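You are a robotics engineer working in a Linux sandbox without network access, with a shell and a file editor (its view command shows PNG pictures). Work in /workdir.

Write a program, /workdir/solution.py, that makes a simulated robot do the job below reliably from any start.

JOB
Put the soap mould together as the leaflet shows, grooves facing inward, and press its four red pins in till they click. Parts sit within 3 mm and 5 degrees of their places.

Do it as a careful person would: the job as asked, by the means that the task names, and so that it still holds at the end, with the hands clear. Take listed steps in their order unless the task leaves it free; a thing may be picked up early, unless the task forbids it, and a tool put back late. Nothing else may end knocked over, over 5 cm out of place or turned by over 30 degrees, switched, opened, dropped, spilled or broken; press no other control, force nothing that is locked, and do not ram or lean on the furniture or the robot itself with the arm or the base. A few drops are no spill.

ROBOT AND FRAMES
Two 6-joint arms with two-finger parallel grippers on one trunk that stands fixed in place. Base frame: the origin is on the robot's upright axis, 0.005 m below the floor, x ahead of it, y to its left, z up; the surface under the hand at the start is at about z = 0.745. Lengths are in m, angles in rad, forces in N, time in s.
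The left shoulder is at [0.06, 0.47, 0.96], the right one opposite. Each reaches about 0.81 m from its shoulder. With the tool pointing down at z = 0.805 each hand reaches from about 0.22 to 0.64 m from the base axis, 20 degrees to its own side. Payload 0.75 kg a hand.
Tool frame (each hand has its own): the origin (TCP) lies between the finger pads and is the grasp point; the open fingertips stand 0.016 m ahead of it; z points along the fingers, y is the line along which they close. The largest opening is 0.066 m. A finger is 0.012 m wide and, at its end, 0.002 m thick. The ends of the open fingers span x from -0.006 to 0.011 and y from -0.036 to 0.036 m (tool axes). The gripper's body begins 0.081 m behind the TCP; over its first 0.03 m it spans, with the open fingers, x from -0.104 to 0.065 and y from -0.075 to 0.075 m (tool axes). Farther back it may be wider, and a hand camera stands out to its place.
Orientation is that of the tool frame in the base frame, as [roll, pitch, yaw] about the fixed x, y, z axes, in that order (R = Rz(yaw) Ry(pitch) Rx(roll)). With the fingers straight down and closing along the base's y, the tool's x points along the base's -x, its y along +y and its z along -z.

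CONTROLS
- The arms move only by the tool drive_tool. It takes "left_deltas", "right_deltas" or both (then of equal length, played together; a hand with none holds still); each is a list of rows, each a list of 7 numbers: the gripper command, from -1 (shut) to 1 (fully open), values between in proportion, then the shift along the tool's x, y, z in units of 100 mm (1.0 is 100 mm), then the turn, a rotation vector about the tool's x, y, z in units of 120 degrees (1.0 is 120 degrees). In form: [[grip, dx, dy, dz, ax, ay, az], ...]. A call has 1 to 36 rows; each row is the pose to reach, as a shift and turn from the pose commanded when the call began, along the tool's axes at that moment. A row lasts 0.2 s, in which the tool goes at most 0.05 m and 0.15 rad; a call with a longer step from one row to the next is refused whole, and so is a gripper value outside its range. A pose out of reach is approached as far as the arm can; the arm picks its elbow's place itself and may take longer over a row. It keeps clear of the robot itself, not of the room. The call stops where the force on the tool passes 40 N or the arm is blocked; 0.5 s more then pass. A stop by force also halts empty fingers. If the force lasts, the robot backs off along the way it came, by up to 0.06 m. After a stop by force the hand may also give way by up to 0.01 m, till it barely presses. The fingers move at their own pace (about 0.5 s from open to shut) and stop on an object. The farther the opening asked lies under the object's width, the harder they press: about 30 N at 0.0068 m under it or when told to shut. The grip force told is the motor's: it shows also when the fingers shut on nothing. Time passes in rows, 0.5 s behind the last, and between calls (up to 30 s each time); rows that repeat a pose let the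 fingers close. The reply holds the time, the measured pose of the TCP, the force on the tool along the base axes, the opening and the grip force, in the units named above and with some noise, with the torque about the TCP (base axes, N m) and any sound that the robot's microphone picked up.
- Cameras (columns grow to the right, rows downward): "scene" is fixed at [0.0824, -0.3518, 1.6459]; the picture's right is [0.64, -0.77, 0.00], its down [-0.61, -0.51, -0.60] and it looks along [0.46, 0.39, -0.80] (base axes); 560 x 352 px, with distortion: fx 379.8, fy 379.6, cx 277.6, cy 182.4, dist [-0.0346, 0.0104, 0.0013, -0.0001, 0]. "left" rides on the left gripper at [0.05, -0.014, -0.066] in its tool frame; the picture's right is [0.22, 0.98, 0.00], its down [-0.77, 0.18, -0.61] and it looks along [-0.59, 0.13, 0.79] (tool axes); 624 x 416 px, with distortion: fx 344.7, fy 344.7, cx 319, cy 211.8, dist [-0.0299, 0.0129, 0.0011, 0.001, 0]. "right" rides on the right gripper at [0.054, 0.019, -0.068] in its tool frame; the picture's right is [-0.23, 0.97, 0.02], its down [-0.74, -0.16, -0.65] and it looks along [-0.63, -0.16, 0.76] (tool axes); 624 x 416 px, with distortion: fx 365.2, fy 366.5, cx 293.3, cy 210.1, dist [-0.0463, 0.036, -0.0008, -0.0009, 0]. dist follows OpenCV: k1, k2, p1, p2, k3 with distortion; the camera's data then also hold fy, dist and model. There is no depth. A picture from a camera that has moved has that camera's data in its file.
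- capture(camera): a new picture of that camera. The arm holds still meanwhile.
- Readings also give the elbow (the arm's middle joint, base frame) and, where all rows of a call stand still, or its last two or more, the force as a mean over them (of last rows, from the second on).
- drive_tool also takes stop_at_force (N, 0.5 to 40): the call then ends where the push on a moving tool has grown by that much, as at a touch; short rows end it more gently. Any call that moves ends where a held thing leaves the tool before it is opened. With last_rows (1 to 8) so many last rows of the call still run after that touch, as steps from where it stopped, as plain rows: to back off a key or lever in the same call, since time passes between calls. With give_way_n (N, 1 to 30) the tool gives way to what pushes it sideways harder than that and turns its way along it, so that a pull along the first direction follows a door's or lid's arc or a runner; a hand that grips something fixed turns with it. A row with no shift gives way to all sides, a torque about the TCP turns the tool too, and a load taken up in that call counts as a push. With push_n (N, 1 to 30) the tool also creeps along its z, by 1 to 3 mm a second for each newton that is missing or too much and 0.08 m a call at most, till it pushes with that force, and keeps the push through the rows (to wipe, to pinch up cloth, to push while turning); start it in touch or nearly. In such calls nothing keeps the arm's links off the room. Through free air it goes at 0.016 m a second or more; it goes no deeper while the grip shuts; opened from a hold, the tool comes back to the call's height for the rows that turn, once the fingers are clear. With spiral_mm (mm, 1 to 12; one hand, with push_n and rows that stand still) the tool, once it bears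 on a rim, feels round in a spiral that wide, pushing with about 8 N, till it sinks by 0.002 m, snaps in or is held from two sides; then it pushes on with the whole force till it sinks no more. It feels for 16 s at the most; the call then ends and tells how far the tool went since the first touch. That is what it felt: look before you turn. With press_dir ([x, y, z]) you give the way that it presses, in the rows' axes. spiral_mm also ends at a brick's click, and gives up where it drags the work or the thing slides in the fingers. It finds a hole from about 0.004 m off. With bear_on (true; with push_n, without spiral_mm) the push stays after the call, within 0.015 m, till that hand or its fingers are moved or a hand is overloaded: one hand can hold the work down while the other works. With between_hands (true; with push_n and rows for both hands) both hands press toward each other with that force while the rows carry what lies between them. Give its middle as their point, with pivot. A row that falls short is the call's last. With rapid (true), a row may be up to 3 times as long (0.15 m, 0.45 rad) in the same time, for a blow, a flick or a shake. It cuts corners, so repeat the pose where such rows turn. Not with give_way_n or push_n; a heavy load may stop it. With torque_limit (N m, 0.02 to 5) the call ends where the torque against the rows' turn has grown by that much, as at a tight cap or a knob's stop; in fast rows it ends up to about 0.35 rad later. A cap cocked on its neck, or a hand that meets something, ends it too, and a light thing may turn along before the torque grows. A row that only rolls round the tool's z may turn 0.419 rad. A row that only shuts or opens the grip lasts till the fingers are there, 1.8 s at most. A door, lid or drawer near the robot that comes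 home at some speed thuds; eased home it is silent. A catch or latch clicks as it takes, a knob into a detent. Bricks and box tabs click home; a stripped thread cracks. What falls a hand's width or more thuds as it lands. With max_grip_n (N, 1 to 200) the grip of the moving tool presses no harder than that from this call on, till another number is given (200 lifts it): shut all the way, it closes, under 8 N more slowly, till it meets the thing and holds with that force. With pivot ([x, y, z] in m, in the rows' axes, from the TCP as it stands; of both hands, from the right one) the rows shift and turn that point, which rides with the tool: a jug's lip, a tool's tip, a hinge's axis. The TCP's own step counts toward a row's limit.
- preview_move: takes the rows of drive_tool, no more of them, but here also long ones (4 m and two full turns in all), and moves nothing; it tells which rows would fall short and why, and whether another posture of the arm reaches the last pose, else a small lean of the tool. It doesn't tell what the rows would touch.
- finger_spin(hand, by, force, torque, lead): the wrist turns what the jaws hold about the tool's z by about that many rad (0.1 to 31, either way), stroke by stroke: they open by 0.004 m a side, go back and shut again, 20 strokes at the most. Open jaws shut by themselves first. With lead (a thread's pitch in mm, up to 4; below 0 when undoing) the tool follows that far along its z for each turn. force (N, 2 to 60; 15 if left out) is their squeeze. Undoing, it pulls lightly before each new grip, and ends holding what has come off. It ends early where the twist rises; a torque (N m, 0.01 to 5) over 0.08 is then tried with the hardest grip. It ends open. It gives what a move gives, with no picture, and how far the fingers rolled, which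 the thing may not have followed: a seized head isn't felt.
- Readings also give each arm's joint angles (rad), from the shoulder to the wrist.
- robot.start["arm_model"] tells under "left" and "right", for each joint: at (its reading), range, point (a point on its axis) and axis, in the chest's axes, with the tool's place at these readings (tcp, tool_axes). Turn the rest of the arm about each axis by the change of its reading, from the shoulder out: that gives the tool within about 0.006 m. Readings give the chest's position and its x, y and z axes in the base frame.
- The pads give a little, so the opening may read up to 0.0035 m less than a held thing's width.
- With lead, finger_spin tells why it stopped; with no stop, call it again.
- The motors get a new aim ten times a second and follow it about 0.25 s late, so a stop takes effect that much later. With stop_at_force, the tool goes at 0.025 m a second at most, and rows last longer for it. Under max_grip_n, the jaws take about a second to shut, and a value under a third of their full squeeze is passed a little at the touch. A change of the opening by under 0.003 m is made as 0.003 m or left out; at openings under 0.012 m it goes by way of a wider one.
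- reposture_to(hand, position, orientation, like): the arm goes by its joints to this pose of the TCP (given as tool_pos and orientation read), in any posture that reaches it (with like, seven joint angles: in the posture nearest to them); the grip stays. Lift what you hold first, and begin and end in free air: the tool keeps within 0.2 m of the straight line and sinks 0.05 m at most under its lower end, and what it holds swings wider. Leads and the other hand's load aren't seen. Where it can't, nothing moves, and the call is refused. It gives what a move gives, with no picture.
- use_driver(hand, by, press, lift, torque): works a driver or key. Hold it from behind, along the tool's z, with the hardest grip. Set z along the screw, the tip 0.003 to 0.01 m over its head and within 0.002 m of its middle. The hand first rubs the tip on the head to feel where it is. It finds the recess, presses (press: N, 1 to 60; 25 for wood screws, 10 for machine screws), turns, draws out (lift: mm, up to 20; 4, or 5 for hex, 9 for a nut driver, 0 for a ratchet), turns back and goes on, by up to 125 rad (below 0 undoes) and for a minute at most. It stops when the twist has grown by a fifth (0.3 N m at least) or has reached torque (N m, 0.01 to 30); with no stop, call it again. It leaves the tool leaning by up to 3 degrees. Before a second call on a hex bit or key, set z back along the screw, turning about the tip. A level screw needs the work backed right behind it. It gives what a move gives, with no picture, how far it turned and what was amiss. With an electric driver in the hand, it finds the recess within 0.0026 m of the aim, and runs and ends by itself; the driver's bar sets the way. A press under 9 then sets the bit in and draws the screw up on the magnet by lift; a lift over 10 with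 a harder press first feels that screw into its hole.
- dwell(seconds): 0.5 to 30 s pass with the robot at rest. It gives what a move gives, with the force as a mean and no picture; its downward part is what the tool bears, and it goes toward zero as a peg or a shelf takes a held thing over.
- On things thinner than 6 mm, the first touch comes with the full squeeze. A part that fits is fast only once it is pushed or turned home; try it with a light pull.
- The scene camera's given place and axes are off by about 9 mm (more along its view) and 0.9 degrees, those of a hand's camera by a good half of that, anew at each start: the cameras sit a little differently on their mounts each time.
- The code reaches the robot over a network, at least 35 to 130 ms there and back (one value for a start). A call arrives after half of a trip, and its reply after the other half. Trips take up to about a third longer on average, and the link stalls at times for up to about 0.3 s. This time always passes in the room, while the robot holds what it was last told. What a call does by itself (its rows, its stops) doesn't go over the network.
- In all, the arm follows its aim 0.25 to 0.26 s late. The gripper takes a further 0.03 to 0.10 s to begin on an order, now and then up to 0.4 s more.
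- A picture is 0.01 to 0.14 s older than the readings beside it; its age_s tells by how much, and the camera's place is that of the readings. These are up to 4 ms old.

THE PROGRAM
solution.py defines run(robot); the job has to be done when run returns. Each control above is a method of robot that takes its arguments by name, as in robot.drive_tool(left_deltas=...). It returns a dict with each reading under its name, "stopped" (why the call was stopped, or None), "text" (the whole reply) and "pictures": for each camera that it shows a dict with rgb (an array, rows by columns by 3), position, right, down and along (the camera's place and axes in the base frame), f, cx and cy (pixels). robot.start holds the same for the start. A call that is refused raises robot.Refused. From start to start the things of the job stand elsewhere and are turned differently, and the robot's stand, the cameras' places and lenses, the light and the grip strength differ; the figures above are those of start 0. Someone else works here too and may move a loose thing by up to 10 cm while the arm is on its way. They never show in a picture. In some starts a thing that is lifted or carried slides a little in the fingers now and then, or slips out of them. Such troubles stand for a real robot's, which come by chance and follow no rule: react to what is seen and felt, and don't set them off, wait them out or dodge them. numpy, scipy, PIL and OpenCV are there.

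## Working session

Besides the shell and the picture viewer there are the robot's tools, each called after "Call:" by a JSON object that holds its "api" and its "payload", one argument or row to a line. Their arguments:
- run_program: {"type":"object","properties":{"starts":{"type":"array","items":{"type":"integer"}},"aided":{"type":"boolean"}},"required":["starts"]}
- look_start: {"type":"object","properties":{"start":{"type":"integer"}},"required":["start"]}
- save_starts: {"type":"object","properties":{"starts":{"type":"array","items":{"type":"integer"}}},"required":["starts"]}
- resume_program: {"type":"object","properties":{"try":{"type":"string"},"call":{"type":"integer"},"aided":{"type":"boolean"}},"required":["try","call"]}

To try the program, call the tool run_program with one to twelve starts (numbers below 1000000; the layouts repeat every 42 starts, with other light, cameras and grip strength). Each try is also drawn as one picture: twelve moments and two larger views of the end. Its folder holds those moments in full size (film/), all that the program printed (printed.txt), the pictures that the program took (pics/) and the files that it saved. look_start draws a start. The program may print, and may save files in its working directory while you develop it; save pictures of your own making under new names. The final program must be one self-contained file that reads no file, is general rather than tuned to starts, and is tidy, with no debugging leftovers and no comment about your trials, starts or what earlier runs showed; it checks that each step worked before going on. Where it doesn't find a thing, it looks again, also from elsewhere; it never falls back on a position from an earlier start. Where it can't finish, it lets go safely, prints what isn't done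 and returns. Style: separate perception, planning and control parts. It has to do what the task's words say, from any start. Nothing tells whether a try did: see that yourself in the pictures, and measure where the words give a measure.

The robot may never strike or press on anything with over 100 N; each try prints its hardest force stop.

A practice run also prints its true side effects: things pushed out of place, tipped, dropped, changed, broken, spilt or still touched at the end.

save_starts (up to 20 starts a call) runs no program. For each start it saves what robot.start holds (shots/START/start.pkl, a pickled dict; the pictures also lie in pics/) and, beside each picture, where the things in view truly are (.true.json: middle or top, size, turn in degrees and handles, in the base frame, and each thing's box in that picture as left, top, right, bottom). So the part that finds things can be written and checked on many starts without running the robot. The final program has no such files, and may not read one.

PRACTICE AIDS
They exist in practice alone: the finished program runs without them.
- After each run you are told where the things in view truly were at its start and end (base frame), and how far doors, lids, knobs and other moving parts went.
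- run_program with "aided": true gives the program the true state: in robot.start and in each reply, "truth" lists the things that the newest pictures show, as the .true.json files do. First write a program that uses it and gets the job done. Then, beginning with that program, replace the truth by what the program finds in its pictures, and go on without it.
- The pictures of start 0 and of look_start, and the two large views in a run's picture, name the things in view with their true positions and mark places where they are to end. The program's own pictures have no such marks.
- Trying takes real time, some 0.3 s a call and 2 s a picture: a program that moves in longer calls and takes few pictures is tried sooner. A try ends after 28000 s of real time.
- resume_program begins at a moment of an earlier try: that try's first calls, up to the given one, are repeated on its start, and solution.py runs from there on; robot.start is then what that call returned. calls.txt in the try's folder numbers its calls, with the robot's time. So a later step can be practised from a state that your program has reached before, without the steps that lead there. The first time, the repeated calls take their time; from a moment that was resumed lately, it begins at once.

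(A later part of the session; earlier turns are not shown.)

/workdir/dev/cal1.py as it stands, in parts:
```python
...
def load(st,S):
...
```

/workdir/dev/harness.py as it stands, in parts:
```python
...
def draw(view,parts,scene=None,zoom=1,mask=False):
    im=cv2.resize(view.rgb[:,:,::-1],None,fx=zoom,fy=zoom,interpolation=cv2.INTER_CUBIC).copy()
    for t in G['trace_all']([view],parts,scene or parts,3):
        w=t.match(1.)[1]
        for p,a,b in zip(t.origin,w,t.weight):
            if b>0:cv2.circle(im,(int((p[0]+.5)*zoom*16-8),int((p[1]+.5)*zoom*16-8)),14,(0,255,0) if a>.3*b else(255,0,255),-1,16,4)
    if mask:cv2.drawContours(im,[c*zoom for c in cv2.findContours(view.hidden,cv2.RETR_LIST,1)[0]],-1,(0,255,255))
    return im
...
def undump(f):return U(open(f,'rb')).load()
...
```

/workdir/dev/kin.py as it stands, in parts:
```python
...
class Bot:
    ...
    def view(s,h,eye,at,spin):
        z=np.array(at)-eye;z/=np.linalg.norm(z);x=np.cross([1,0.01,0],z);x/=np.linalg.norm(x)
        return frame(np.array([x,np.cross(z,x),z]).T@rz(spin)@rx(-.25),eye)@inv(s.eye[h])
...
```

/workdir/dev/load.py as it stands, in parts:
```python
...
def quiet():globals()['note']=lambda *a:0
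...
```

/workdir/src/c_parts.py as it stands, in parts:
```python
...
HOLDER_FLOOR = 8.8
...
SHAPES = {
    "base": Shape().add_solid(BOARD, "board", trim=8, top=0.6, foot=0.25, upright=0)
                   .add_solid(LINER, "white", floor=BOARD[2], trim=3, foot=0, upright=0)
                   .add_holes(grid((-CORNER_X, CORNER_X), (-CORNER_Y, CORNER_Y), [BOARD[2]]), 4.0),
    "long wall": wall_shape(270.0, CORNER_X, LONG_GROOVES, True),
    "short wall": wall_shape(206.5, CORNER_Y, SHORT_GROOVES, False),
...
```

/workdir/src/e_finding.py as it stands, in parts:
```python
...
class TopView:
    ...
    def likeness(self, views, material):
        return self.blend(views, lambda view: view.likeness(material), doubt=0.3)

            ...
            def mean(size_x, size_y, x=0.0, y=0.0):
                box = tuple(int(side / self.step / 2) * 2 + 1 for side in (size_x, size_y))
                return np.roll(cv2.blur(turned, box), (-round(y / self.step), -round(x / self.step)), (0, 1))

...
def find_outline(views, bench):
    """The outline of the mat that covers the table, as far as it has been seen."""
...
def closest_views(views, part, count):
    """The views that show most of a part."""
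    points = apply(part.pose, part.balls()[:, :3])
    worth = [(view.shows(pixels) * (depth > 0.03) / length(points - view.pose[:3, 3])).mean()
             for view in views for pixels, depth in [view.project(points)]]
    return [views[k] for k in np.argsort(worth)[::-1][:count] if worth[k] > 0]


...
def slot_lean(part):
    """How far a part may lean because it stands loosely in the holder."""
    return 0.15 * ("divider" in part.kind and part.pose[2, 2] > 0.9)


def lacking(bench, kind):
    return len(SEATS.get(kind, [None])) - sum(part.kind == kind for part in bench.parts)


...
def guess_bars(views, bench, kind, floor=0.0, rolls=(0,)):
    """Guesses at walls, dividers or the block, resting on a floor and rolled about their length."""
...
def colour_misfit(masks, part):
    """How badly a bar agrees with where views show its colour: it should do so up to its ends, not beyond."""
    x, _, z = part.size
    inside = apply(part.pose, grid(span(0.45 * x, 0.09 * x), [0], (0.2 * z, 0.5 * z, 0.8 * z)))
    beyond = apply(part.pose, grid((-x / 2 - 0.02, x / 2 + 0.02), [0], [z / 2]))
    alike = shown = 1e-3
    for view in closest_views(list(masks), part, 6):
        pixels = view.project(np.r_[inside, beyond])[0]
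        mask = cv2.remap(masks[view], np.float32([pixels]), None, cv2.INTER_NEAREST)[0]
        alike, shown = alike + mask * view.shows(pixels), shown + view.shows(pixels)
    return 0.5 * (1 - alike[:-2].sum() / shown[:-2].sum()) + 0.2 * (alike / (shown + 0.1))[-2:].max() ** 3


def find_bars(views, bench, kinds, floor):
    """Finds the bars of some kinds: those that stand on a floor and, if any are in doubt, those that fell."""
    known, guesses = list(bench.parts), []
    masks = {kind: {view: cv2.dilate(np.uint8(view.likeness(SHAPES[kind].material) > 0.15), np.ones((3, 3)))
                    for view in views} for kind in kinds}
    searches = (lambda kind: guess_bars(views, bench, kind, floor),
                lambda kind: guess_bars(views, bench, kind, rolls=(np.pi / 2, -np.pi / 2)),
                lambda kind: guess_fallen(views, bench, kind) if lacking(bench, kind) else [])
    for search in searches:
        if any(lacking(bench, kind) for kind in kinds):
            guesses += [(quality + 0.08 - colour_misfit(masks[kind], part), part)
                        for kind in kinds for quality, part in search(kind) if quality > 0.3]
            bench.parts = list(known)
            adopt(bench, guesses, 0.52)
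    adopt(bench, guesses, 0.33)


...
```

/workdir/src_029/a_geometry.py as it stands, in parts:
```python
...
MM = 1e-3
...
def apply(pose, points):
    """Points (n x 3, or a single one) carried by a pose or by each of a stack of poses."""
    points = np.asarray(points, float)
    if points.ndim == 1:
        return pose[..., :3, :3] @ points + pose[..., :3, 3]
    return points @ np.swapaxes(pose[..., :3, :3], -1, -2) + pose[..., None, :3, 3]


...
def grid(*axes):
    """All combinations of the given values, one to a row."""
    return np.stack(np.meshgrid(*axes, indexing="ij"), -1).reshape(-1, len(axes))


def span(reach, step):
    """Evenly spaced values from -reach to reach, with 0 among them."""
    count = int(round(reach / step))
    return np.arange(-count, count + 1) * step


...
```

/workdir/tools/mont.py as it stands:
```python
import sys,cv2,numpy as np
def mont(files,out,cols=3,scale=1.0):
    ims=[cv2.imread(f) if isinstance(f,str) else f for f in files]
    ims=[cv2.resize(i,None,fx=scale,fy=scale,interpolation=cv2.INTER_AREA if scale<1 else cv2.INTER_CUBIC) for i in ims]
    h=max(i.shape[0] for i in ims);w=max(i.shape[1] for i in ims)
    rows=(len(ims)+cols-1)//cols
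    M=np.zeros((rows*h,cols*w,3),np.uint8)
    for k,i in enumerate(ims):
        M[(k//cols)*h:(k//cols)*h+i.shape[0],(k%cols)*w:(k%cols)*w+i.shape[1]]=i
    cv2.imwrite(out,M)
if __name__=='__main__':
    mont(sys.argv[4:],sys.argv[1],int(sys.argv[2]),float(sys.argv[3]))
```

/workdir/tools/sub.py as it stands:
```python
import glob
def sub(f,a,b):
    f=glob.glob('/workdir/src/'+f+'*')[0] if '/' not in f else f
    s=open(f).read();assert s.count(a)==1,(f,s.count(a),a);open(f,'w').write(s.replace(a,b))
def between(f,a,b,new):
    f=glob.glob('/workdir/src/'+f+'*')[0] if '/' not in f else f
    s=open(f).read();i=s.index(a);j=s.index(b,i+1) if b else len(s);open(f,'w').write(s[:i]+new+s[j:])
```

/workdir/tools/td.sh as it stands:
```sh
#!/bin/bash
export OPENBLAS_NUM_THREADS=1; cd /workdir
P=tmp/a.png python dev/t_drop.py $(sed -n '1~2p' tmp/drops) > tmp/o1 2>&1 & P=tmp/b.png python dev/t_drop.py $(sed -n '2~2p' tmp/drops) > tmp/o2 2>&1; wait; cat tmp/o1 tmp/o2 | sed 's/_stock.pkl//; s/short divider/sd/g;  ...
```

```bash
cd /workdir && export OPENBLAS_NUM_THREADS=1; cat > tmp/t.py <<'E'
exec(open('/workdir/dev/load.py').read())
quiet()
views,B=undump('tmp/found_034_start94_k_0327_stock.pkl')
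B0=undump('runs/034_start94/ck_0212_step1.pkl').bench
ps0=[p for p in B0.parts if 'divider' in p.kind or p.kind=='holder']
for p in ps0:print(p.kind,(p.middle/MM).round(),p.quality,p.askew,p.pose[2,:3])
ps=[p for p in B.parts if 'divider' in p.kind]
ims=[]
for v in closest_views(views,ps0[0],6):
    ims.append(draw(v,ps0,B0.parts,1))
mont(ims,'tmp/a.png',3,0.9)
E
python tmp/t.py
```

```text
short divider [ 510. -209.  777.] 0.6098228070240826 False [-0.    0.01  1.  ]
long divider [471. -62. 779.] 0.5624790679120427 True [0.   0.37 0.93]
short divider [ 496. -153.  777.] 0.49686816123396205 False [-0.   -0.04  1.  ]
short divider [ 503. -181.  777.] 0.47994951162898125 False [-0.  0.  1.]
short divider [ 488. -125.  777.] 0.4672387666904555 False [0. 0. 1.]
long divider [705.  56. 769.] 0.45856158977012784 True [-0.01 -0.66  0.75]
holder [ 494. -146.  759.] 1.0 False [0. 0. 1.]
```

View /workdir/tmp/a.png

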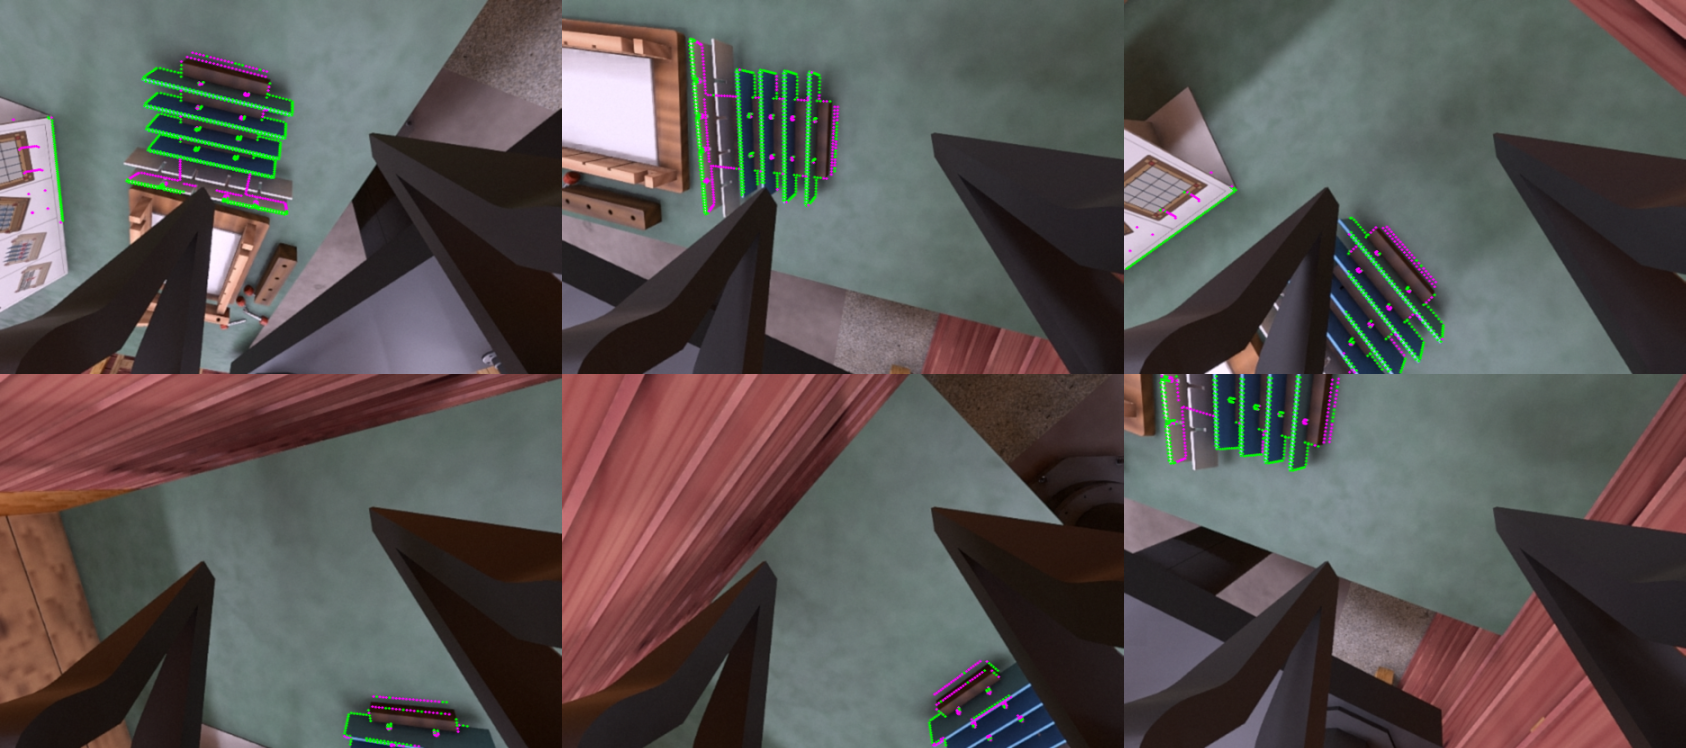

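```bash
cd /workdir && export OPENBLAS_NUM_THREADS=1; cat > tmp/t.py <<'E'
exec(open('/workdir/dev/load.py').read())
quiet()
for f in sys.argv[1:]:
    views,B=undump(f);print(f)
    B.outline=find_outline(views,B)
    B.parts=[p for p in B.parts if p not in B.loose]
    for kind in ('long divider','short divider'):
        masks={view: cv2.dilate(np.uint8(view.likeness(SHAPES[kind].material) > 0.15), np.ones((3, 3))) for view in views}
        g=guess_bars(views,B,kind,HOLDER_FLOOR*MM);g.sort(key=lambda x:-x[0])
        for q,p in g[:8]:print('  ',kind,(p.middle/MM).round(),'q %.2f misfit %.2f'%(q,colour_misfit(masks,p)),p.pose[2,:3])
E
python tmp/t.py runs/034_start94/k_0080_stock.pkl runs/034_start94/k_0327_stock.pkl; cat dev/t_cast.py
```

```text
runs/034_start94/k_0080_stock.pkl
   long divider [474. -68. 777.] q 0.57 misfit 0.12 [0. 0. 1.]
   long divider [481. -97. 777.] q 0.57 misfit 0.19 [ 0. -0.  1.]
   long divider [523. -86. 777.] q 0.43 misfit 0.28 [-0. -0.  1.]
   long divider [515. -58. 777.] q 0.42 misfit 0.35 [ 0. -0.  1.]
   long divider [ 438. -108.  777.] q 0.39 misfit 0.28 [-0. -0.  1.]
   long divider [430. -80. 777.] q 0.39 misfit 0.19 [-0. -0.  1.]
   long divider [ 396. -119.  777.] q 0.29 misfit 0.32 [-0. -0.  1.]
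   long divider [ 396. -119.  777.] q 0.29 misfit 0.32 [-0. -0.  1.]
   short divider [ 510. -209.  777.] q 0.63 misfit 0.21 [-0.   -0.01  1.  ]
   short divider [ 496. -153.  777.] q 0.56 misfit 0.12 [-0.   -0.01  1.  ]
   short divider [ 503. -181.  777.] q 0.55 misfit 0.21 [-0.    0.01  1.  ]
   short divider [ 488. -125.  777.] q 0.52 misfit 0.17 [-0. -0.  1.]
   short divider [ 518. -147.  777.] q 0.44 misfit 0.19 [-0.   -0.01  1.  ]
   short divider [ 518. -117.  777.] q 0.42 misfit 0.27 [-0.   -0.01  1.  ]
   short divider [ 458. -133.  777.] q 0.42 misfit 0.28 [-0. -0.  1.]
   short divider [ 481. -187.  777.] q 0.41 misfit 0.33 [-0.    0.01  1.  ]
runs/034_start94/k_0327_stock.pkl
   long divider [473. -68. 777.] q 0.58 misfit 0.15 [0.   0.01 1.  ]
   long divider [481. -97. 777.] q 0.55 misfit 0.33 [ 0.   -0.02  1.  ]
   long divider [515. -57. 777.] q 0.43 misfit 0.24 [0.   0.01 1.  ]
   long divider [523. -86. 777.] q 0.43 misfit 0.37 [ 0.   -0.02  1.  ]
   long divider [ 439. -108.  777.] q 0.42 misfit 0.37 [-0.   -0.02  1.  ]
   long divider [431. -79. 777.] q 0.41 misfit 0.24 [0.   0.01 1.  ]
   long divider [184. 251. 777.] q 0.05 misfit 0.36 [-0.    0.01  1.  ]
   long divider [860.  61. 777.] q 0.05 misfit 0.37 [-0.  -0.1  1. ]
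   short divider [ 503. -180.  777.] q 0.54 misfit 0.35 [-0.    0.03  1.  ]
   short divider [ 495. -152.  777.] q 0.52 misfit 0.28 [-0.    0.02  1.  ]
   short divider [ 488. -125.  777.] q 0.52 misfit 0.30 [ 0.   -0.01  1.  ]
   short divider [ 510. -209.  777.] q 0.51 misfit 0.34 [-0.    0.01  1.  ]
   short divider [ 531. -172.  777.] q 0.44 misfit 0.32 [-0.    0.07  1.  ]
   short divider [ 525. -143.  777.] q 0.43 misfit 0.28 [-0.    0.09  1.  ]
   short divider [ 472. -187.  777.] q 0.43 misfit 0.38 [0.   0.07 1.  ]
   short divider [ 474. -157.  777.] q 0.41 misfit 0.35 [-0.    0.07  1.  ]
# t_cast.py gains run... : stock with synthetic casts
exec(open('/workdir/dev/load.py').read())
quiet()
for d in sys.argv[2:]:
    for spec in sys.argv[1].split('/'):
        rg,yb,sat=map(float,spec.split(','))
        views,B=undump(sorted(glob.glob(d+'/k_*_stock.pkl'))[0])
        g=np.exp(np.linalg.solve(OPPONENT,[0,rg,yb])*1.1)
        for v in views:
            x=v.rgb.astype(float);m=x.mean(2,keepdims=True);x=m+(x-m)*sat
            v.rgb=np.uint8(np.clip(np.where(v.rgb.min(2,keepdims=True)>252,255,x*g),0,255))
        for a in B.arms:a.tint=find_tint([v for v in views if v.arm is a],B.base)
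        B.outline=find_outline(views,B);t=time.time();find_stock(views,B)
        print(d[5:],spec,'tint',np.array([a.tint for a in B.arms]),'area %.3f'%cv2.contourArea(B.outline),'fence %.3f'%find_fence(B.outline)[1],len(B.parts),[k for k in (*SEATS,'block') if lacking(B,k)],'minq %.2f'%min(p.quality for p in B.parts),'%.0fs'%(time.time()-t),flush=True)
```

```bash
cd /workdir && export OPENBLAS_NUM_THREADS=1; cat > tmp/e.py <<'E'
exec(open('tools/sub.py').read())
sub('e_','''    inside = apply(part.pose, grid(span(0.45 * x, 0.09 * x), [0], (0.2 * z, 0.5 * z, 0.8 * z)))
    beyond = apply(part.pose, grid((-x / 2 - 0.02, x / 2 + 0.02), [0], [z / 2]))
''','''    levels = z * np.array([1] if in_holder(part) else [0.2, 0.5, 0.8])  # there, its faces lie in shadow
    inside = apply(part.pose, grid(span(0.45 * x, 0.09 * x), [0], levels))
    beyond = apply(part.pose, grid((-x / 2 - 0.02, x / 2 + 0.02), [0], [levels.mean()]))
''')
sub('e_','''def lacking(bench, kind):''','''def in_holder(part):
    return slot_lean(part) > 0 and not part.askew


def lacking(bench, kind):''')
E
python tmp/e.py; python tmp/t.py runs/034_start94/k_0080_stock.pkl runs/034_start94/k_0327_stock.pkl runs/034_start102/k_0729_stock.pkl
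```

```text
runs/034_start94/k_0080_stock.pkl
   long divider [474. -68. 777.] q 0.57 misfit 0.00 [0. 0. 1.]
   long divider [481. -97. 777.] q 0.57 misfit 0.00 [ 0. -0.  1.]
   long divider [523. -86. 777.] q 0.43 misfit 0.24 [-0. -0.  1.]
   long divider [515. -58. 777.] q 0.42 misfit 0.23 [ 0. -0.  1.]
   long divider [ 438. -108.  777.] q 0.39 misfit 0.29 [-0. -0.  1.]
   long divider [430. -80. 777.] q 0.39 misfit 0.28 [-0. -0.  1.]
   long divider [ 396. -119.  777.] q 0.29 misfit 0.39 [-0. -0.  1.]
   long divider [ 396. -119.  777.] q 0.29 misfit 0.39 [-0. -0.  1.]
   short divider [ 510. -209.  777.] q 0.63 misfit 0.00 [-0.   -0.01  1.  ]
   short divider [ 496. -153.  777.] q 0.56 misfit 0.00 [-0.   -0.01  1.  ]
   short divider [ 503. -181.  777.] q 0.55 misfit 0.00 [-0.    0.01  1.  ]
   short divider [ 488. -125.  777.] q 0.52 misfit 0.00 [-0. -0.  1.]
   short divider [ 518. -147.  777.] q 0.44 misfit 0.22 [-0.   -0.01  1.  ]
   short divider [ 518. -117.  777.] q 0.42 misfit 0.24 [-0.   -0.01  1.  ]
   short divider [ 458. -133.  777.] q 0.42 misfit 0.25 [-0. -0.  1.]
   short divider [ 481. -187.  777.] q 0.41 misfit 0.23 [-0.    0.01  1.  ]
runs/034_start94/k_0327_stock.pkl
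   long divider [473. -68. 777.] q 0.58 misfit 0.00 [0.   0.01 1.  ]
   long divider [481. -97. 777.] q 0.55 misfit 0.00 [ 0.   -0.02  1.  ]
   long divider [515. -57. 777.] q 0.43 misfit 0.28 [0.   0.01 1.  ]
   long divider [523. -86. 777.] q 0.43 misfit 0.28 [ 0.   -0.02  1.  ]
   long divider [ 439. -108.  777.] q 0.42 misfit 0.26 [-0.   -0.02  1.  ]
   long divider [431. -79. 777.] q 0.41 misfit 0.28 [0.   0.01 1.  ]
   long divider [184. 251. 777.] q 0.05 misfit 0.47 [-0.    0.01  1.  ]
   long divider [860.  61. 777.] q 0.05 misfit 0.26 [-0.  -0.1  1. ]
   short divider [ 503. -180.  777.] q 0.54 misfit 0.00 [-0.    0.03  1.  ]
   short divider [ 495. -152.  777.] q 0.52 misfit 0.00 [-0.    0.02  1.  ]
   short divider [ 488. -125.  777.] q 0.52 misfit 0.00 [ 0.   -0.01  1.  ]
   short divider [ 510. -209.  777.] q 0.51 misfit 0.00 [-0.    0.01  1.  ]
   short divider [ 531. -172.  777.] q 0.44 misfit 0.26 [-0.    0.07  1.  ]
   short divider [ 525. -143.  777.] q 0.43 misfit 0.27 [-0.    0.09  1.  ]
   short divider [ 472. -187.  777.] q 0.43 misfit 0.25 [0.   0.07 1.  ]
   short divider [ 474. -157.  777.] q 0.41 misfit 0.21 [-0.    0.07  1.  ]
runs/034_start102/k_0729_stock.pkl
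   long divider [ 584. -215.  766.] q 0.66 misfit 0.00 [ 0.01 -0.01  1.  ]
   long divider [ 600. -191.  766.] q 0.61 misfit 0.02 [ 0.   -0.01  1.  ]
   long divider [ 515. -159.  766.] q 0.46 misfit 0.33 [ 0.01 -0.01  1.  ]
   long divider [ 530. -171.  766.] q 0.38 misfit 0.29 [ 0.01 -0.01  1.  ]
   long divider [ 480. -131.  766.] q 0.38 misfit 0.38 [ 0.01 -0.01  1.  ]
   long divider [164. 631. 766.] q 0.11 misfit 0.50 [-0.    0.01  1.  ]
   long divider [690. 199. 766.] q 0.09 misfit 0.17 [-0. -0.  1.]
   long divider [160. 591. 766.] q 0.09 misfit 0.50 [-0.    0.02  1.  ]
   short divider [ 528. -283.  766.] q 0.57 misfit 0.00 [ 0. -0.  1.]
   short divider [ 510. -307.  766.] q 0.56 misfit 0.00 [0.   0.01 1.  ]
   short divider [ 547. -261.  766.] q 0.52 misfit 0.00 [ 0.   -0.01  1.  ]
   short divider [ 565. -238.  766.] q 0.50 misfit 0.00 [0. 0. 1.]
   short divider [ 583. -251.  766.] q 0.45 misfit 0.20 [-0.   -0.05  1.  ]
   short divider [ 573. -281.  766.] q 0.44 misfit 0.22 [ 0.   -0.03  1.  ]
   short divider [ 555. -305.  766.] q 0.43 misfit 0.26 [ 0. -0.  1.]
   short divider [ 535. -327.  766.] q 0.42 misfit 0.31 [0.   0.02 1.  ]
```

```bash
cd /workdir && export OPENBLAS_NUM_THREADS=1; cat > tmp/e.py <<'E'
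exec(open('tools/sub.py').read())
sub('e_','''[(quality + 0.08 - colour_misfit(masks[kind], part), part)''','''[(quality + 0.08 + 0.1 * in_holder(part) - colour_misfit(masks[kind], part), part)''')
E
python tmp/e.py; cp tmp/drops tmp/drops_034; (cat tmp/drops_034; for d in runs/033_* runs/034_*; do ls $d/k_*stock.pkl | head -1; done) > tmp/drops; time tools/td.sh
```

```text
94/k_0301 18 45s: [sw t37 z 34..77 e1 t37 q 0.73] Q [69, 69, 70, 71, 73] FALSE []
102/k_0729 18 13s: Q [67, 70, 74, 74, 76] FALSE []
103/k_0810 18 31s: [ld t90 z 22..63 e7 t92 q 0.48] Q [47, 72, 78, 79, 79] FALSE []
100/k_0933 18 13s: Q [60, 67, 73, 76, 81] FALSE []
101/k_0914 18 33s: Q [54, 81, 82] FALSE []
101/k_0079 18 14s: Q [70, 72, 77, 79, 80] FALSE []
85/k_0079 18 16s: Q [61, 65, 68, 71, 75] FALSE []
88/k_0082 18 15s: Q [66, 72, 74, 75, 76] FALSE []
91/k_0079 18 17s: Q [64, 72, 72, 75, 78] FALSE []
95/k_0080 18 17s: Q [64, 66, 70, 71, 73] FALSE []
98/k_0079 18 17s: [lw t0 z 1..43 e7 t0 q 0.74] [sw t0 z 0..43 e8 t0 q 0.78] [sw t0 z 0..43 e6 t0 q 0.80] [sd t0 z 9..47 e6 t0 q 0.78] Q [57, 62, 70, 71, 72] FALSE []
100/k_0080 18 17s: Q [70, 72, 73, 79, 79] FALSE []
102/k_0079 18 31s: [sd t0 z 9..47 e13 t3 q 0.53] Q [53, 67, 74, 75, 79] FALSE [('sd', 0.53)]
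127/k_0080 18 14s: Q [69, 70, 75, 77, 78] FALSE []
86/k_0079 18 33s: Q [49, 69, 69, 70, 71] FALSE []
92/k_0079 18 14s: Q [68, 71, 71, 71, 72] FALSE []
96/k_0082 18 15s: Q [73, 76, 78, 80, 81] FALSE []
94/k_0327 18 52s: [sw t37 z 34..77 e2 t37 q 0.74] Q [69, 69, 69, 72, 73] FALSE []
92/k_0887 18 27s: [ld t14 z 21..100 e4 t77 q 0.37] Q [36, 66, 69, 71, 78] FALSE []
86/k_0950 18 16s: Q [68, 70, 72, 75, 81] FALSE []
101/k_0760 18 12s: Q [77, 78, 79, 80, 85] FALSE []
99/k_1046 18 17s: [ld t90 z 0..3 e1 t90 q 0.86] Q [66, 69, 71, 75, 79] FALSE []
84/k_0080 18 17s: Q [67, 67, 73, 74, 76] FALSE []
87/k_0079 18 16s: Q [65, 65, 72, 74, 74] FALSE []
89/k_0079 18 17s: Q [57, 75, 77, 78, 80] FALSE []
93/k_0080 18 14s: Q [70, 75, 77, 80, 82] FALSE []
97/k_0080 18 17s: Q [67, 70, 75, 75, 75] FALSE []
99/k_0080 18 15s: Q [62, 70, 72, 73, 75] FALSE []
101/k_0079 18 15s: Q [71, 72, 76, 79, 79] FALSE []
103/k_0080 18 14s: Q [67, 70, 78, 80, 81] FALSE []
131/k_0081 18 15s: Q [57, 59, 60, 67, 79] FALSE []
90/k_0079 18 15s: Q [75, 77, 77, 78, 80] FALSE []
94/k_0080 17 15s: [pin t84 z -8..22 e58 t83 q 0.58] Q [70, 72, 74, 75, 75] FALSE []
99/k_0080 18 15s: Q [62, 69, 72, 72, 76] FALSE []
real	6m1.723s
user	11m10.588s
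sys	0m3.615s
```

```bash
cd /workdir && cat src/g_*.py src/i_*.py
```

```text
# ==================================================================================================
# Planning: ways through free air, and places to look from
# ==================================================================================================

ELBOW_ROOM = 0.025  # kept from everything in free air
JOINT_PACE = np.array([1.6, 1.6, 1.3, 1.0, 1.0, 1.0])  # relative time that a radian takes


def travel(start, goal):
    return length((goal - start) * JOINT_PACE)


def gap_between(first, second):
    """The gap between two sets of balls, or between each pair of many."""
    (a, a_radii), (b, b_radii) = first, second
    squares = (a * a).sum(-1)[..., :, None] + (b * b).sum(-1)[..., None, :] - 2 * a @ b.swapaxes(-1, -2)
    return (np.sqrt(np.abs(squares)) - a_radii[:, None] - b_radii).min((-1, -2))


def rooms(bench, arm, joints):
    """In each posture, the room to the things, over the table, to the arm's post and the other arm."""
    centres, radii = balls = arm.balls(joints, loaded=True)
    shoulder = arm.mount[:3, 3]
    aloft = (centres[..., 2] - radii).min(-1) - bench.table - WALL_HEIGHT * MM  # over things unknown
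    off_post = (box_distance(centres, shoulder * [1, 1, 0], shoulder) - radii).min(-1) - POST_RADIUS
    apart = gap_between(balls, bench.other(arm).balls(loaded=True))
    return np.stack([bench.clearance(*balls), aloft, off_post, apart], -1)


def joint_path(corners, step):
    legs = [np.linspace(a, b, int(travel(a, b) / step) + 2)[1:] for a, b in zip(corners, corners[1:])]
    return np.vstack([corners[0], *legs])


def plan_transit(bench, arm, goal):
    """Postures by way of which the arm gets to the goal without touching anything, or None."""
    start, lift = arm.joints, np.array([0, -1, 0, 0, 0, 0])
    ends, vias = rooms(bench, arm, np.array([start, goal])), [[]]
    for amount in (0.08, 0.16, 0.3, 0.5):
        first, last = start + amount * lift, goal + amount * lift
        vias += [[first], [last], [(first + last) / 2], [first, last]]
        for waist in (start[0], goal[0], 0):
            vias.append([first, np.r_[waist, REST[1:3], (start + goal)[3:] / 2], last])
    scatter = np.random.default_rng(0).normal(size=(40, 6)) * [0.3, 0.3, 0.3, 0.6, 0.4, 0.6]
    vias += [[start + 0.1 * lift, (start + goal) / 2 + 0.3 * lift + s, goal + 0.1 * lift] for s in scatter]
    tools = arm.tool(np.array([start, goal]))
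    exits = arm.solve(np.array([tools @ shift(z=-0.07), shift(-0.05, 0, 0.05) @ tools, shift(z=0.07) @ tools]))
    vias += [[first, last] for first in (start, *exits[:, 0]) for last in (*exits[:, 1], goal)]
    vias += [[first, REST + 1.5 * s, last] for first, last in exits[:2] for s in scatter]
    ways = [np.array([start, *(np.clip(q, JOINT_LOW, JOINT_HIGH) for q in via), goal]) for via in vias]
    for way in sorted(ways, key=lambda way: travel(way[:-1], way[1:]).sum()):
        path = joint_path(way, 0.06)
        needed = (ends[:, None] + 0.06 * travel(way[[0, -1], None], path)[..., None]).min(0)
        if (rooms(bench, arm, path) > np.minimum(needed, ELBOW_ROOM) - 0.003).all():
            return way
    return None


def plan_retreat(bench, arm):
    """The pose to which an open hand draws back from the other hand's load."""
    angle, distance = grid(np.arange(-45, 46, 15) * DEG, (0.05, 0.07, 0.09, 0.11)).T
    goals, halfway = (arm.tool() @ shift(far * np.sin(angle), 0, -far * np.cos(angle))
                      for far in (distance, distance / 3))
    other, postures = bench.other(arm), arm.solve(goals)
    free = np.minimum(rooms(bench, arm, postures).min(1), ELBOW_ROOM)
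    free += np.minimum(gap_between(arm.balls(arm.solve(halfway)), other.balls()), 0.01)
    merit = free + np.minimum(joint_margin(postures), 0.05) - 0.01 * np.abs(angle) - 0.05 * distance
    return goals[merit.argmax()]


def viewpoints(arm, target, distances, slants):
    """Postures from which the camera has the target in the part of its picture that is free."""
    bearings = [(distance, slant, azimuth) for distance in distances for slant in np.multiply(slants, DEG)
                for azimuth in np.linspace(0, 2 * np.pi, int(24 * np.sin(slant)) + 1, endpoint=False)]
    distance, slant, azimuth = np.array(bearings).T[..., None]
    cameras = (shift(*target) @ turn("z", azimuth) @ turn("y", slant + np.pi) @ shift(z=-distance)
               @ turn("z", np.arange(0, 360, 20) * DEG) @ turn("x", -0.25))
    joints = arm.solve(cameras.reshape(-1, 4, 4) @ inverse(arm.eye))
    return joints[joint_margin(joints) > 0.1]


def first_free(bench, arm, postures, others=()):
    """The first of these postures that has room, also when the other arm takes some other postures."""
    other, blocked = bench.other(arm), []
    for batch in np.array_split(postures, len(postures) // 40 + 1):
        x, y, _ = arm.tool(batch)[:, :3, 3].T
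        free = (rooms(bench, arm, batch).min(1) > 1.2 * ELBOW_ROOM) & (x < 0.72) & (np.abs(y) < 0.6)
        for joints in others:
            free &= gap_between(arm.balls(batch), other.balls(joints, loaded=True)) > ELBOW_ROOM
        for posture in batch[free]:
            if all(travel(posture, each) > 0.8 for each in blocked):
                if not other.load or plan_transit(bench, arm, posture) is not None:
                    return posture
                blocked.append(posture)
    raise Setback(f"the {arm.side} hand finds no place to look from")


def plan_look(bench, arm, target, distance, earlier=()):
    """A handy posture to look down on a target, from another direction than the earlier views."""
    postures = viewpoints(arm, target, (distance, 1.3 * distance), (0, 12, 24, 36, 48))
    sight = arm.camera(postures)[:, :3, 3] - target
    cost = 0.3 * travel(arm.joints, postures) - 3 * unit(sight)[:, 2] + 2 * length(sight) / distance
    for view in earlier:
        cost += 4 * np.maximum(0.55 - length(unit(sight) - unit(view.pose[:3, 3] - target)), 0)
    return first_free(bench, arm, postures[np.argsort(cost + 2 * bench.whim(len(cost)))])


def levers(points, pivot):
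    """How each point moves (3 x 6) with a twist about the pivot."""
    return np.array([np.c_[np.eye(3), np.cross(point - pivot, np.eye(3))] for point in points])


def plan_watch(bench, arm, others, part=None):
    """A posture from which to measure best where a part is; by default, the other hand's load.

    The other arm will take the given postures; the first of them is the one that matters most.
    """
    holder, lens = bench.other(arm), View(arm.picture, [arm], arm)
    part = part or Part(holder.load.kind, holder.tool(others[0]) @ holder.hold, holder.load.scale)
    scene = [other for other in bench.resting if other is not part]
    rows = part.shape.outline(np.array([1.0, 0, 1]))
    rows = rows[np.linspace(0, len(rows) - 1, 36).astype(int)]
    points, tangents = apply(part.pose, rows[:, :3] * part.scale), rows[:, 3:6] @ part.pose[:3, :3].T
    postures = viewpoints(arm, part.middle, (0.15, 0.19, 0.24, 0.3, 0.38), (15, 30, 42, 54, 64, 73))
    cameras = arm.camera(postures)
    local, rays = apply(inverse(cameras), points), cameras[:, None, :3, 3] - points
    pixels, directions, distances = lens.pixels(local), unit(rays), length(rays)
    shows = np.all([lens.shows(pixels + step) for step in grid((-12, 12), (-12, 12))], 0)
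    for centre, radius in zip(*holder.balls(others[0])):
        along = np.clip((directions * (centre - points)).sum(-1), 0, distances)
        shows &= length(points + along[..., None] * directions - centre) > 1.15 * radius
    for k, point in enumerate(points):
        shows[:, k] &= cast_rays(point, directions[:, k], scene)[0] > distances[:, k]
    normals = np.cross(tangents, directions) * (shows / (0.002 * distances))[..., None]
    slopes = np.einsum("nka,kai->nki", normals, levers(points, part.pose[:3, 3]))
    prior = hold_spread(holder.tool(others[0]), part)
    covariance = np.linalg.inv(slopes.swapaxes(1, 2) @ slopes + np.linalg.inv(prior))
    marks = levers(apply(part.pose, part.marks[:-1]), part.pose[:3, 3]) * [[1], [1], [0.6]]
    variance = np.einsum("mai,nij,maj->nm", marks, covariance, marks, optimize=True)
    sight = directions.mean(1)
    grazing = np.maximum(0.5 - np.abs(sight @ part.pose[:3, 1]), 0) * (part.kind != "pin")
    grazing += 1.5 * np.maximum(0.42 - sight[:, 2], 0)  # against the room's edges
    grazing += 3 * np.maximum(0.62 - sight[:, 2], 0) * (part.kind == "long divider")  # white on white
    cost = np.sqrt(variance.max(1)) / MM + 0.025 * travel(arm.joints, postures) + grazing - 0.4 * shows.mean(1)
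    posture = first_free(bench, arm, postures[np.argsort(cost + 2 * bench.whim(len(cost)))], others)
    k = np.argmin(length(postures - posture)); note(" watcher", np.sqrt(variance[k].max()) / MM, shows[k].mean(), rays[k].mean(0) @ part.pose[:3, :3] / MM)  #DBG
    return posture


def plan_calibration(bench, arm, count):
    """Postures that show the base and together tell most about the arm's errors, in a handy order."""
    middle = bench.base.middle
    postures = viewpoints(arm, middle, (0.2, 0.27, 0.36), (0, 15, 30, 45))
    centres, radii = arm.balls(postures)
    safe = (centres[..., 2] - radii).min(1) > bench.table + 0.11
    safe &= (apply(inverse(bench.base.pose), centres)[..., 1] + radii).max(1) < 0.1
    postures = postures[safe & (np.abs(postures[:, 3]) < 1.6)]
    postures = postures[rooms(bench, arm, postures).min(1) > 0.05]
    errors, cameras = arm.errors, arm.camera(postures)
    changed = [motion @ cameras for motion in (*shift(*0.03 * np.eye(3)), turn("z", 0.03))]
    changed.append(frame(cameras[:, :3, :3], middle + 1.03 * (cameras[:, :3, 3] - middle)))
    for change in np.diag(ERROR_SPREAD):
        arm.set_errors(errors + change)
        changed.append(arm.camera(postures))
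    arm.set_errors(errors)
    slopes = [offset(poses, cameras) / np.repeat(CAMERA_SLACK, 3) for poses in changed]
    gains = np.einsum("ink,jnk,n->nij", slopes, slopes, 0.25 / length(cameras[:, :3, 3] - middle))
    known, chosen = np.eye(len(slopes)), []
    for _ in range(count):
        worth = np.linalg.slogdet(known + gains)[1]
        worth[chosen] = -np.inf
        chosen.append(worth.argmax())
        known += gains[chosen[-1]]
    chosen.sort(key=lambda k: postures[k, 5])
    trip = [postures[chosen.pop(0)]]
    while chosen:
        trip.append(postures[chosen.pop(travel(trip[-1], postures[chosen]).argmin())])
    return trip
# ==================================================================================================
# Control: driving the soft arms. A joint moves only once its command leads it by more than its
# play. Pure shifts are carried out precisely; turns are not, and very small ones are left out.
# ==================================================================================================

ROW_SHIFT, ROW_TURN = 0.1, 120 * DEG  # the units of drive_tool
LEAST_TURN = 0.011
FREE_PACE, LOADED_PACE, SLOW_PACE = (0.042, 0.13), (0.036, 0.12), (0.012, 0.06)  # most in one row
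CREEPING_PACE = 0.003, 0.02
JOINT_GRAIN = np.array([0.6, 0.8, 1.0, 1.2, 1.2, 1.2]) * 1e-3  # the least motion that shows
SAG = np.array([0, -10, 5, 2, -5, 0]) * 1e-3  # the lead that bears the arm's weight
PLAY = np.array([4.2, 27.5, 6.3, 2.3, 2.3, 3.0]) * 1e-3  # the shoulder's is per metre of reach
STIFFNESS = np.array([90, 290, 200, 55, 75, 40])  # N m per rad
EASE = np.array([0.6, 0.85, 0.5, 0, 0, 0])  # the share of its play by which an idle joint may be led
DOUBT = 0.006  # how far the record of a joint's command may be out
DRAG_DOWN, WALL_WEIGHT = 2.3, 0.9  # N, as they show at the wrist


def read_joints(reading, side):
    """Joint angles that agree with the tool's reading and, where that is coarse, with their own."""
    tcp = frame(Rotation.from_euler("xyz", reading[f"{side}_orientation"]).as_matrix(),
                np.subtract(reading[f"{side}_tool_pos"], SHOULDER[side]))
    joints = solve_joints(tcp)
    misfit = np.copysign(np.delete(reading[f"{side}_joint angles"], 2), joints) - joints
    slopes = (solve_joints(nudge(tcp, 1e-6 * np.eye(6)[3:])) - joints) / 1e-6
    return joints + np.linalg.solve(slopes @ slopes.T + np.eye(3), slopes @ misfit) @ slopes


def play(joints):
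    return PLAY * [1, length(link_frames(joints)[3][:2, 3]), 1, 1, 1, 1]


def gauge(pose, tolerances):
    """Turns twists into multiples of some tolerances along and about a pose's axes, in mm and mrad."""
    return np.kron(np.eye(2), pose[:3, :3].T) / np.array(tolerances)[:, None] / MM


def within_reach(arm, tools):
    """Whether the arm can take these poses, at a pinch."""
    return joint_margin(arm.solve(tools)) > min(joint_margin(arm.joints) - 0.02, -0.08)


class Driver:
    """Turns joint paths into rows for drive_tool, and keeps the arms' models up to date."""

    def __init__(self, robot):
        self.robot, self.arms = robot, []
        for side in SIDES:
            tool = shift(*SHOULDER[side]) @ link_frames(read_joints(robot.start, side))[-1]
            picture = robot.capture(camera=side)["pictures"][side]
            self.arms.append(Arm(side, inverse(tool) @ camera_pose(picture), picture))
        self.push, self.clicks = {}, 0
        self.take_in(robot.start)
        self.command = {arm: arm.joints - SAG for arm in self.arms}
        self.jaws = {arm: FULL_OPENING for arm in self.arms}
        self.drift = {}  # by how much the record has been amended, for an arm that is hemmed in

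    def take_in(self, reading):
        self.reading = {key: value for key, value in reading.items() if key != "pictures"}  #DBG
        self.clicks += any(sound in reading.get("text", "") for sound in ("snap", "click"))
        for arm in self.arms:
            arm.joints, arm.opening = read_joints(reading, arm.side), reading[f"{arm.side}_opening"]
            wrist = apply(arm.tool(), [0, 0, -WRIST_TO_TCP])
            wrench = np.r_[reading[f"{arm.side}_ft_force"], reading[f"{arm.side}_wrist_torque"]]
            torque = -arm.jacobian(wrist)[:, 1] @ wrench
            self.push[arm] = torque / length(wrist[:2] - arm.mount[:2, 3]) - DRAG_DOWN
            if arm.load:
                arm.load.pose = arm.tool() @ arm.hold
                self.push[arm] += WALL_WEIGHT * ("wall" in arm.load.kind)

    def capture(self, arm=None):
        name = arm.side if arm else "scene"
        return View(self.robot.capture(camera=name)["pictures"][name], self.arms, arm)

    def send(self, arm, commands, **options):
        """Plays joint commands, one to a row; tells whether all of them ran."""
        start, stopped = arm.joints, False
        for first in range(0, len(commands), 36):
            origin = link_frames(self.command[arm] + SAG)[-1]
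            poses = link_frames(np.array(commands[first:first + 36]) + SAG)[-1]
            rows = offset(inverse(origin) @ poses, np.eye(4))
            for row, previous in zip(rows, [np.zeros(6), *rows]):
                if length(row[3:] - previous[3:]) < LEAST_TURN:
                    row[3:] = previous[3:]
            grip = np.full(len(rows), np.clip(2 * self.jaws[arm] / FULL_OPENING - 1, -1, 1))
            deltas = np.c_[grip, rows[:, :3] / ROW_SHIFT, rows[:, 3:] / ROW_TURN]
            try:
                reply = self.robot.drive_tool(**{f"{arm.side}_deltas": deltas.tolist()}, **options)
            except self.robot.Refused as refusal:
                raise Setback(f"the {arm.side} arm refused a move") from refusal
            self.take_in(reply)
            self.command[arm] = solve_joints(origin @ nudge(np.eye(4), rows[-1])) - SAG
            if stopped := bool(reply["stopped"]):
                break
        if stopped:
            self.command[arm] = arm.joints - SAG
        elif self.push[arm] < 1.5:
            self.reckon_command(arm, start, [*commands[:-1], self.command[arm]])
        for hand in self.arms:
            if hand.load and hand.opening < EMPTY_OPENING:
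                raise Setback(f"the {hand.load.kind} slipped out of the {hand.side} hand")
        return not stopped

    def reckon_command(self, arm, start, commands):
        """Renews the record of the command from where the joints are and which way they came."""
        expected, width, motion = start, play(arm.joints), arm.joints - start
        for command in commands:
            expected = np.clip(expected, command - width, command + width)
        unforeseen = (expected == start) & (np.abs(motion) > 2.5 * JOINT_GRAIN)
        lead = np.where(unforeseen, np.sign(motion) * width, commands[-1] - expected)
        amendment = arm.joints + lead - commands[-1]
        if arm in self.drift:
            amendment = np.clip(self.drift[arm] + amendment, -DOUBT, DOUBT) - self.drift[arm]
            self.drift[arm] += amendment
        self.command[arm] = commands[-1] + amendment

    def hem_in(self, arm, hemmed=True):
        """Notes whether the tool may be held back by what it touches, so that trims don't wind it up."""
        if hemmed:
            self.drift.setdefault(arm, np.zeros(6))
        else:
            self.drift.pop(arm, None)

    def rows(self, arm, commands, pace):
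        """Thins a path of joint commands out to as few rows as the pace allows."""
        commands = joint_path([self.command[arm], *commands], 0.008)
        poses = link_frames(commands)[-1]
        steps = offset(poses[1:], poses[:-1])
        time = np.r_[0, np.cumsum((length(steps.reshape(-1, 2, 3)) / pace).max(1))]
        count = int(time[-1]) + 1
        return [*commands[np.searchsorted(time, np.arange(1, count) * time[-1] / count)], commands[-1]]

    def transit(self, arm, way):
        self.hem_in(arm, False)
        rows = self.rows(arm, way[1:], LOADED_PACE if arm.load else FREE_PACE)
        if not self.send(arm, rows + rows[-1:]) or travel(arm.joints, way[-1]) > 0.25:
            raise Setback(f"the {arm.side} arm was stopped on its way")

    def glide(self, arm, goal, pace=SLOW_PACE, **options):
        """Takes up the joints' play, then moves the tool along a straight line."""
        twist = offset(goal, arm.tool())
        count = int(max(length(twist[:3]) / pace[0], length(twist[3:]) / pace[1])) + 1
        path = nudge(arm.tool(), np.linspace(0, twist, count + 1)[1:])
        if not within_reach(arm, path).all():
            raise Setback(f"the {arm.side} arm cannot reach that far")
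        commands, reached = [self.command[arm]], arm.joints
        for joints in arm.solve(path):
            moving = np.abs(joints - reached) > JOINT_GRAIN
            lead = np.sign(joints - reached) * play(joints)
            for aim in (reached, joints) if len(commands) == 1 else (joints,):
                commands.append(np.where(moving, aim + lead, commands[-1]))
            reached = np.where(moving, joints, reached)
        return self.send(arm, joint_path(commands, 0.14)[1:], **options)

    def best_shift(self, arm, slopes, wanted, guess):
        """The pure shift of the command that does most of what is wanted, and what it leaves undone."""
        joints_per_shift = np.linalg.inv(arm.jacobian(arm.tool()[:3, 3]))[:, :3]
        widths = np.outer((0.8, 1.15), play(arm.joints))[:, None]
        slack = np.clip(self.command[arm] - arm.joints, -play(arm.joints), play(arm.joints))
        present = self.command[arm] - arm.joints + slack * (widths / play(arm.joints) - 1)
        for reach, step in ((0.008, 0.0008), (0.0012, 0.0002)):
            shifts = guess + grid(*[span(reach, step)] * 3)
            leads = present + shifts @ joints_per_shift.T
            left = wanted - (leads - np.clip(leads, -widths, widths)) @ slopes.T
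            shrug = np.maximum(widths - leads, 0)[0, :, 1]  # the shoulder is best kept ready to sink
            best = np.argmin((left ** 2).sum(2).mean(0) + length(shifts) / 0.04 + shrug / 0.012)
            guess = shifts[best]
        return guess, left[:, best].mean(0)

    def best_command(self, arm, slopes, wanted):
        """The command that does what is wanted with the fewest joints, reversed as little as may be."""
        present, width, options = self.command[arm] - arm.joints, play(arm.joints), []
        for used in grid(*[(0, 1)] * 6):
            columns = slopes * used
            change = np.linalg.solve(columns.T @ columns + np.eye(6) / 0.1 ** 2, columns.T @ wanted)
            scatter = 0.3 * JOINT_GRAIN ** 2 + (0.08 * (np.sign(change) * width - present)) ** 2
            cost = np.sum((columns @ change - wanted) ** 2) + (columns ** 2 @ scatter).sum()
            options.append((cost, change))
        change = min(options, key=lambda option: option[0])[1]
        at_ease = np.clip(present, -EASE * width, EASE * width)
        return arm.joints + np.where(change != 0, change + np.sign(change) * width, at_ease)

    def trim(self, arm, point, twist, weights, may_turn=True):
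        """Makes up a small twist about a point that rides with the tool, if it can by a pure shift."""
        slopes, wanted = weights @ arm.jacobian(point), weights @ twist
        step, left = self.best_shift(arm, slopes, wanted, twist[:3])
        if not may_turn or np.abs(left).max() < 0.9:
            note("   shift", step / MM, left)  #DBG
            return self.shift_by(arm, step)
        command = self.best_command(arm, slopes, wanted)
        poses = link_frames(np.array([self.command[arm], command]))[-1]
        rows = self.rows(arm, [command], FREE_PACE)
        if length(offset(*poses)[3:]) < 1.5 * LEAST_TURN:  # so go by a detour within the shoulder's play
            detour = 1.5 * np.copysign(play(arm.joints), arm.joints - command) * np.eye(6)[1]
            rows = [command + detour, command]
        note("   turn", (command - self.command[arm]) * 1e3, len(rows))  #DBG
        return self.send(arm, rows)

    def shift_by(self, arm, step):
        steps = np.linspace(0, step, int(length(step) / 0.005) + 2)[1:]
        pose = link_frames(self.command[arm] + SAG)[-1]
        return self.send(arm, solve_joints(shift(*steps.T) @ pose) - SAG)

    def settle(self, arm, riding, goal, tolerances, tries):
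        """Trims a frame that rides with the tool to a goal; tells whether it came near enough."""
        weights = gauge(goal, tolerances)
        for attempt in range(tries + 1):
            pose, patience = arm.tool() @ riding, 1 + 0.5 * attempt / tries
            twist = offset(goal, pose)
            note("  settle", gauge(goal, np.ones(6)) @ twist, self.push[arm])  #DBG
            if np.abs(weights @ twist).max() < patience:
                return True
            if attempt < tries:
                self.trim(arm, pose[:3, 3], twist, weights / patience)
        return False

    def press(self, arm, point, aim, force):
        """Shifts a point that rides with the tool to an aim, where it is to bear down with a force."""
        slopes = arm.jacobian(point)[:3]
        bend = -force * slopes[2] / STIFFNESS
        lead = bend + np.clip(bend / 0.004, -1, 1) * play(arm.joints)
        return self.shift_by(arm, aim - point + slopes @ (arm.joints + lead - self.command[arm]))

    def drag(self, arm, goal):
        """Commands a pose, however far the tool trails it."""
        return self.send(arm, self.rows(arm, [arm.solve(goal)], CREEPING_PACE))

    def set_jaws(self, arm, opening, rows=2):
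        self.jaws[arm] = opening
        self.send(arm, [self.command[arm]] * rows)
```

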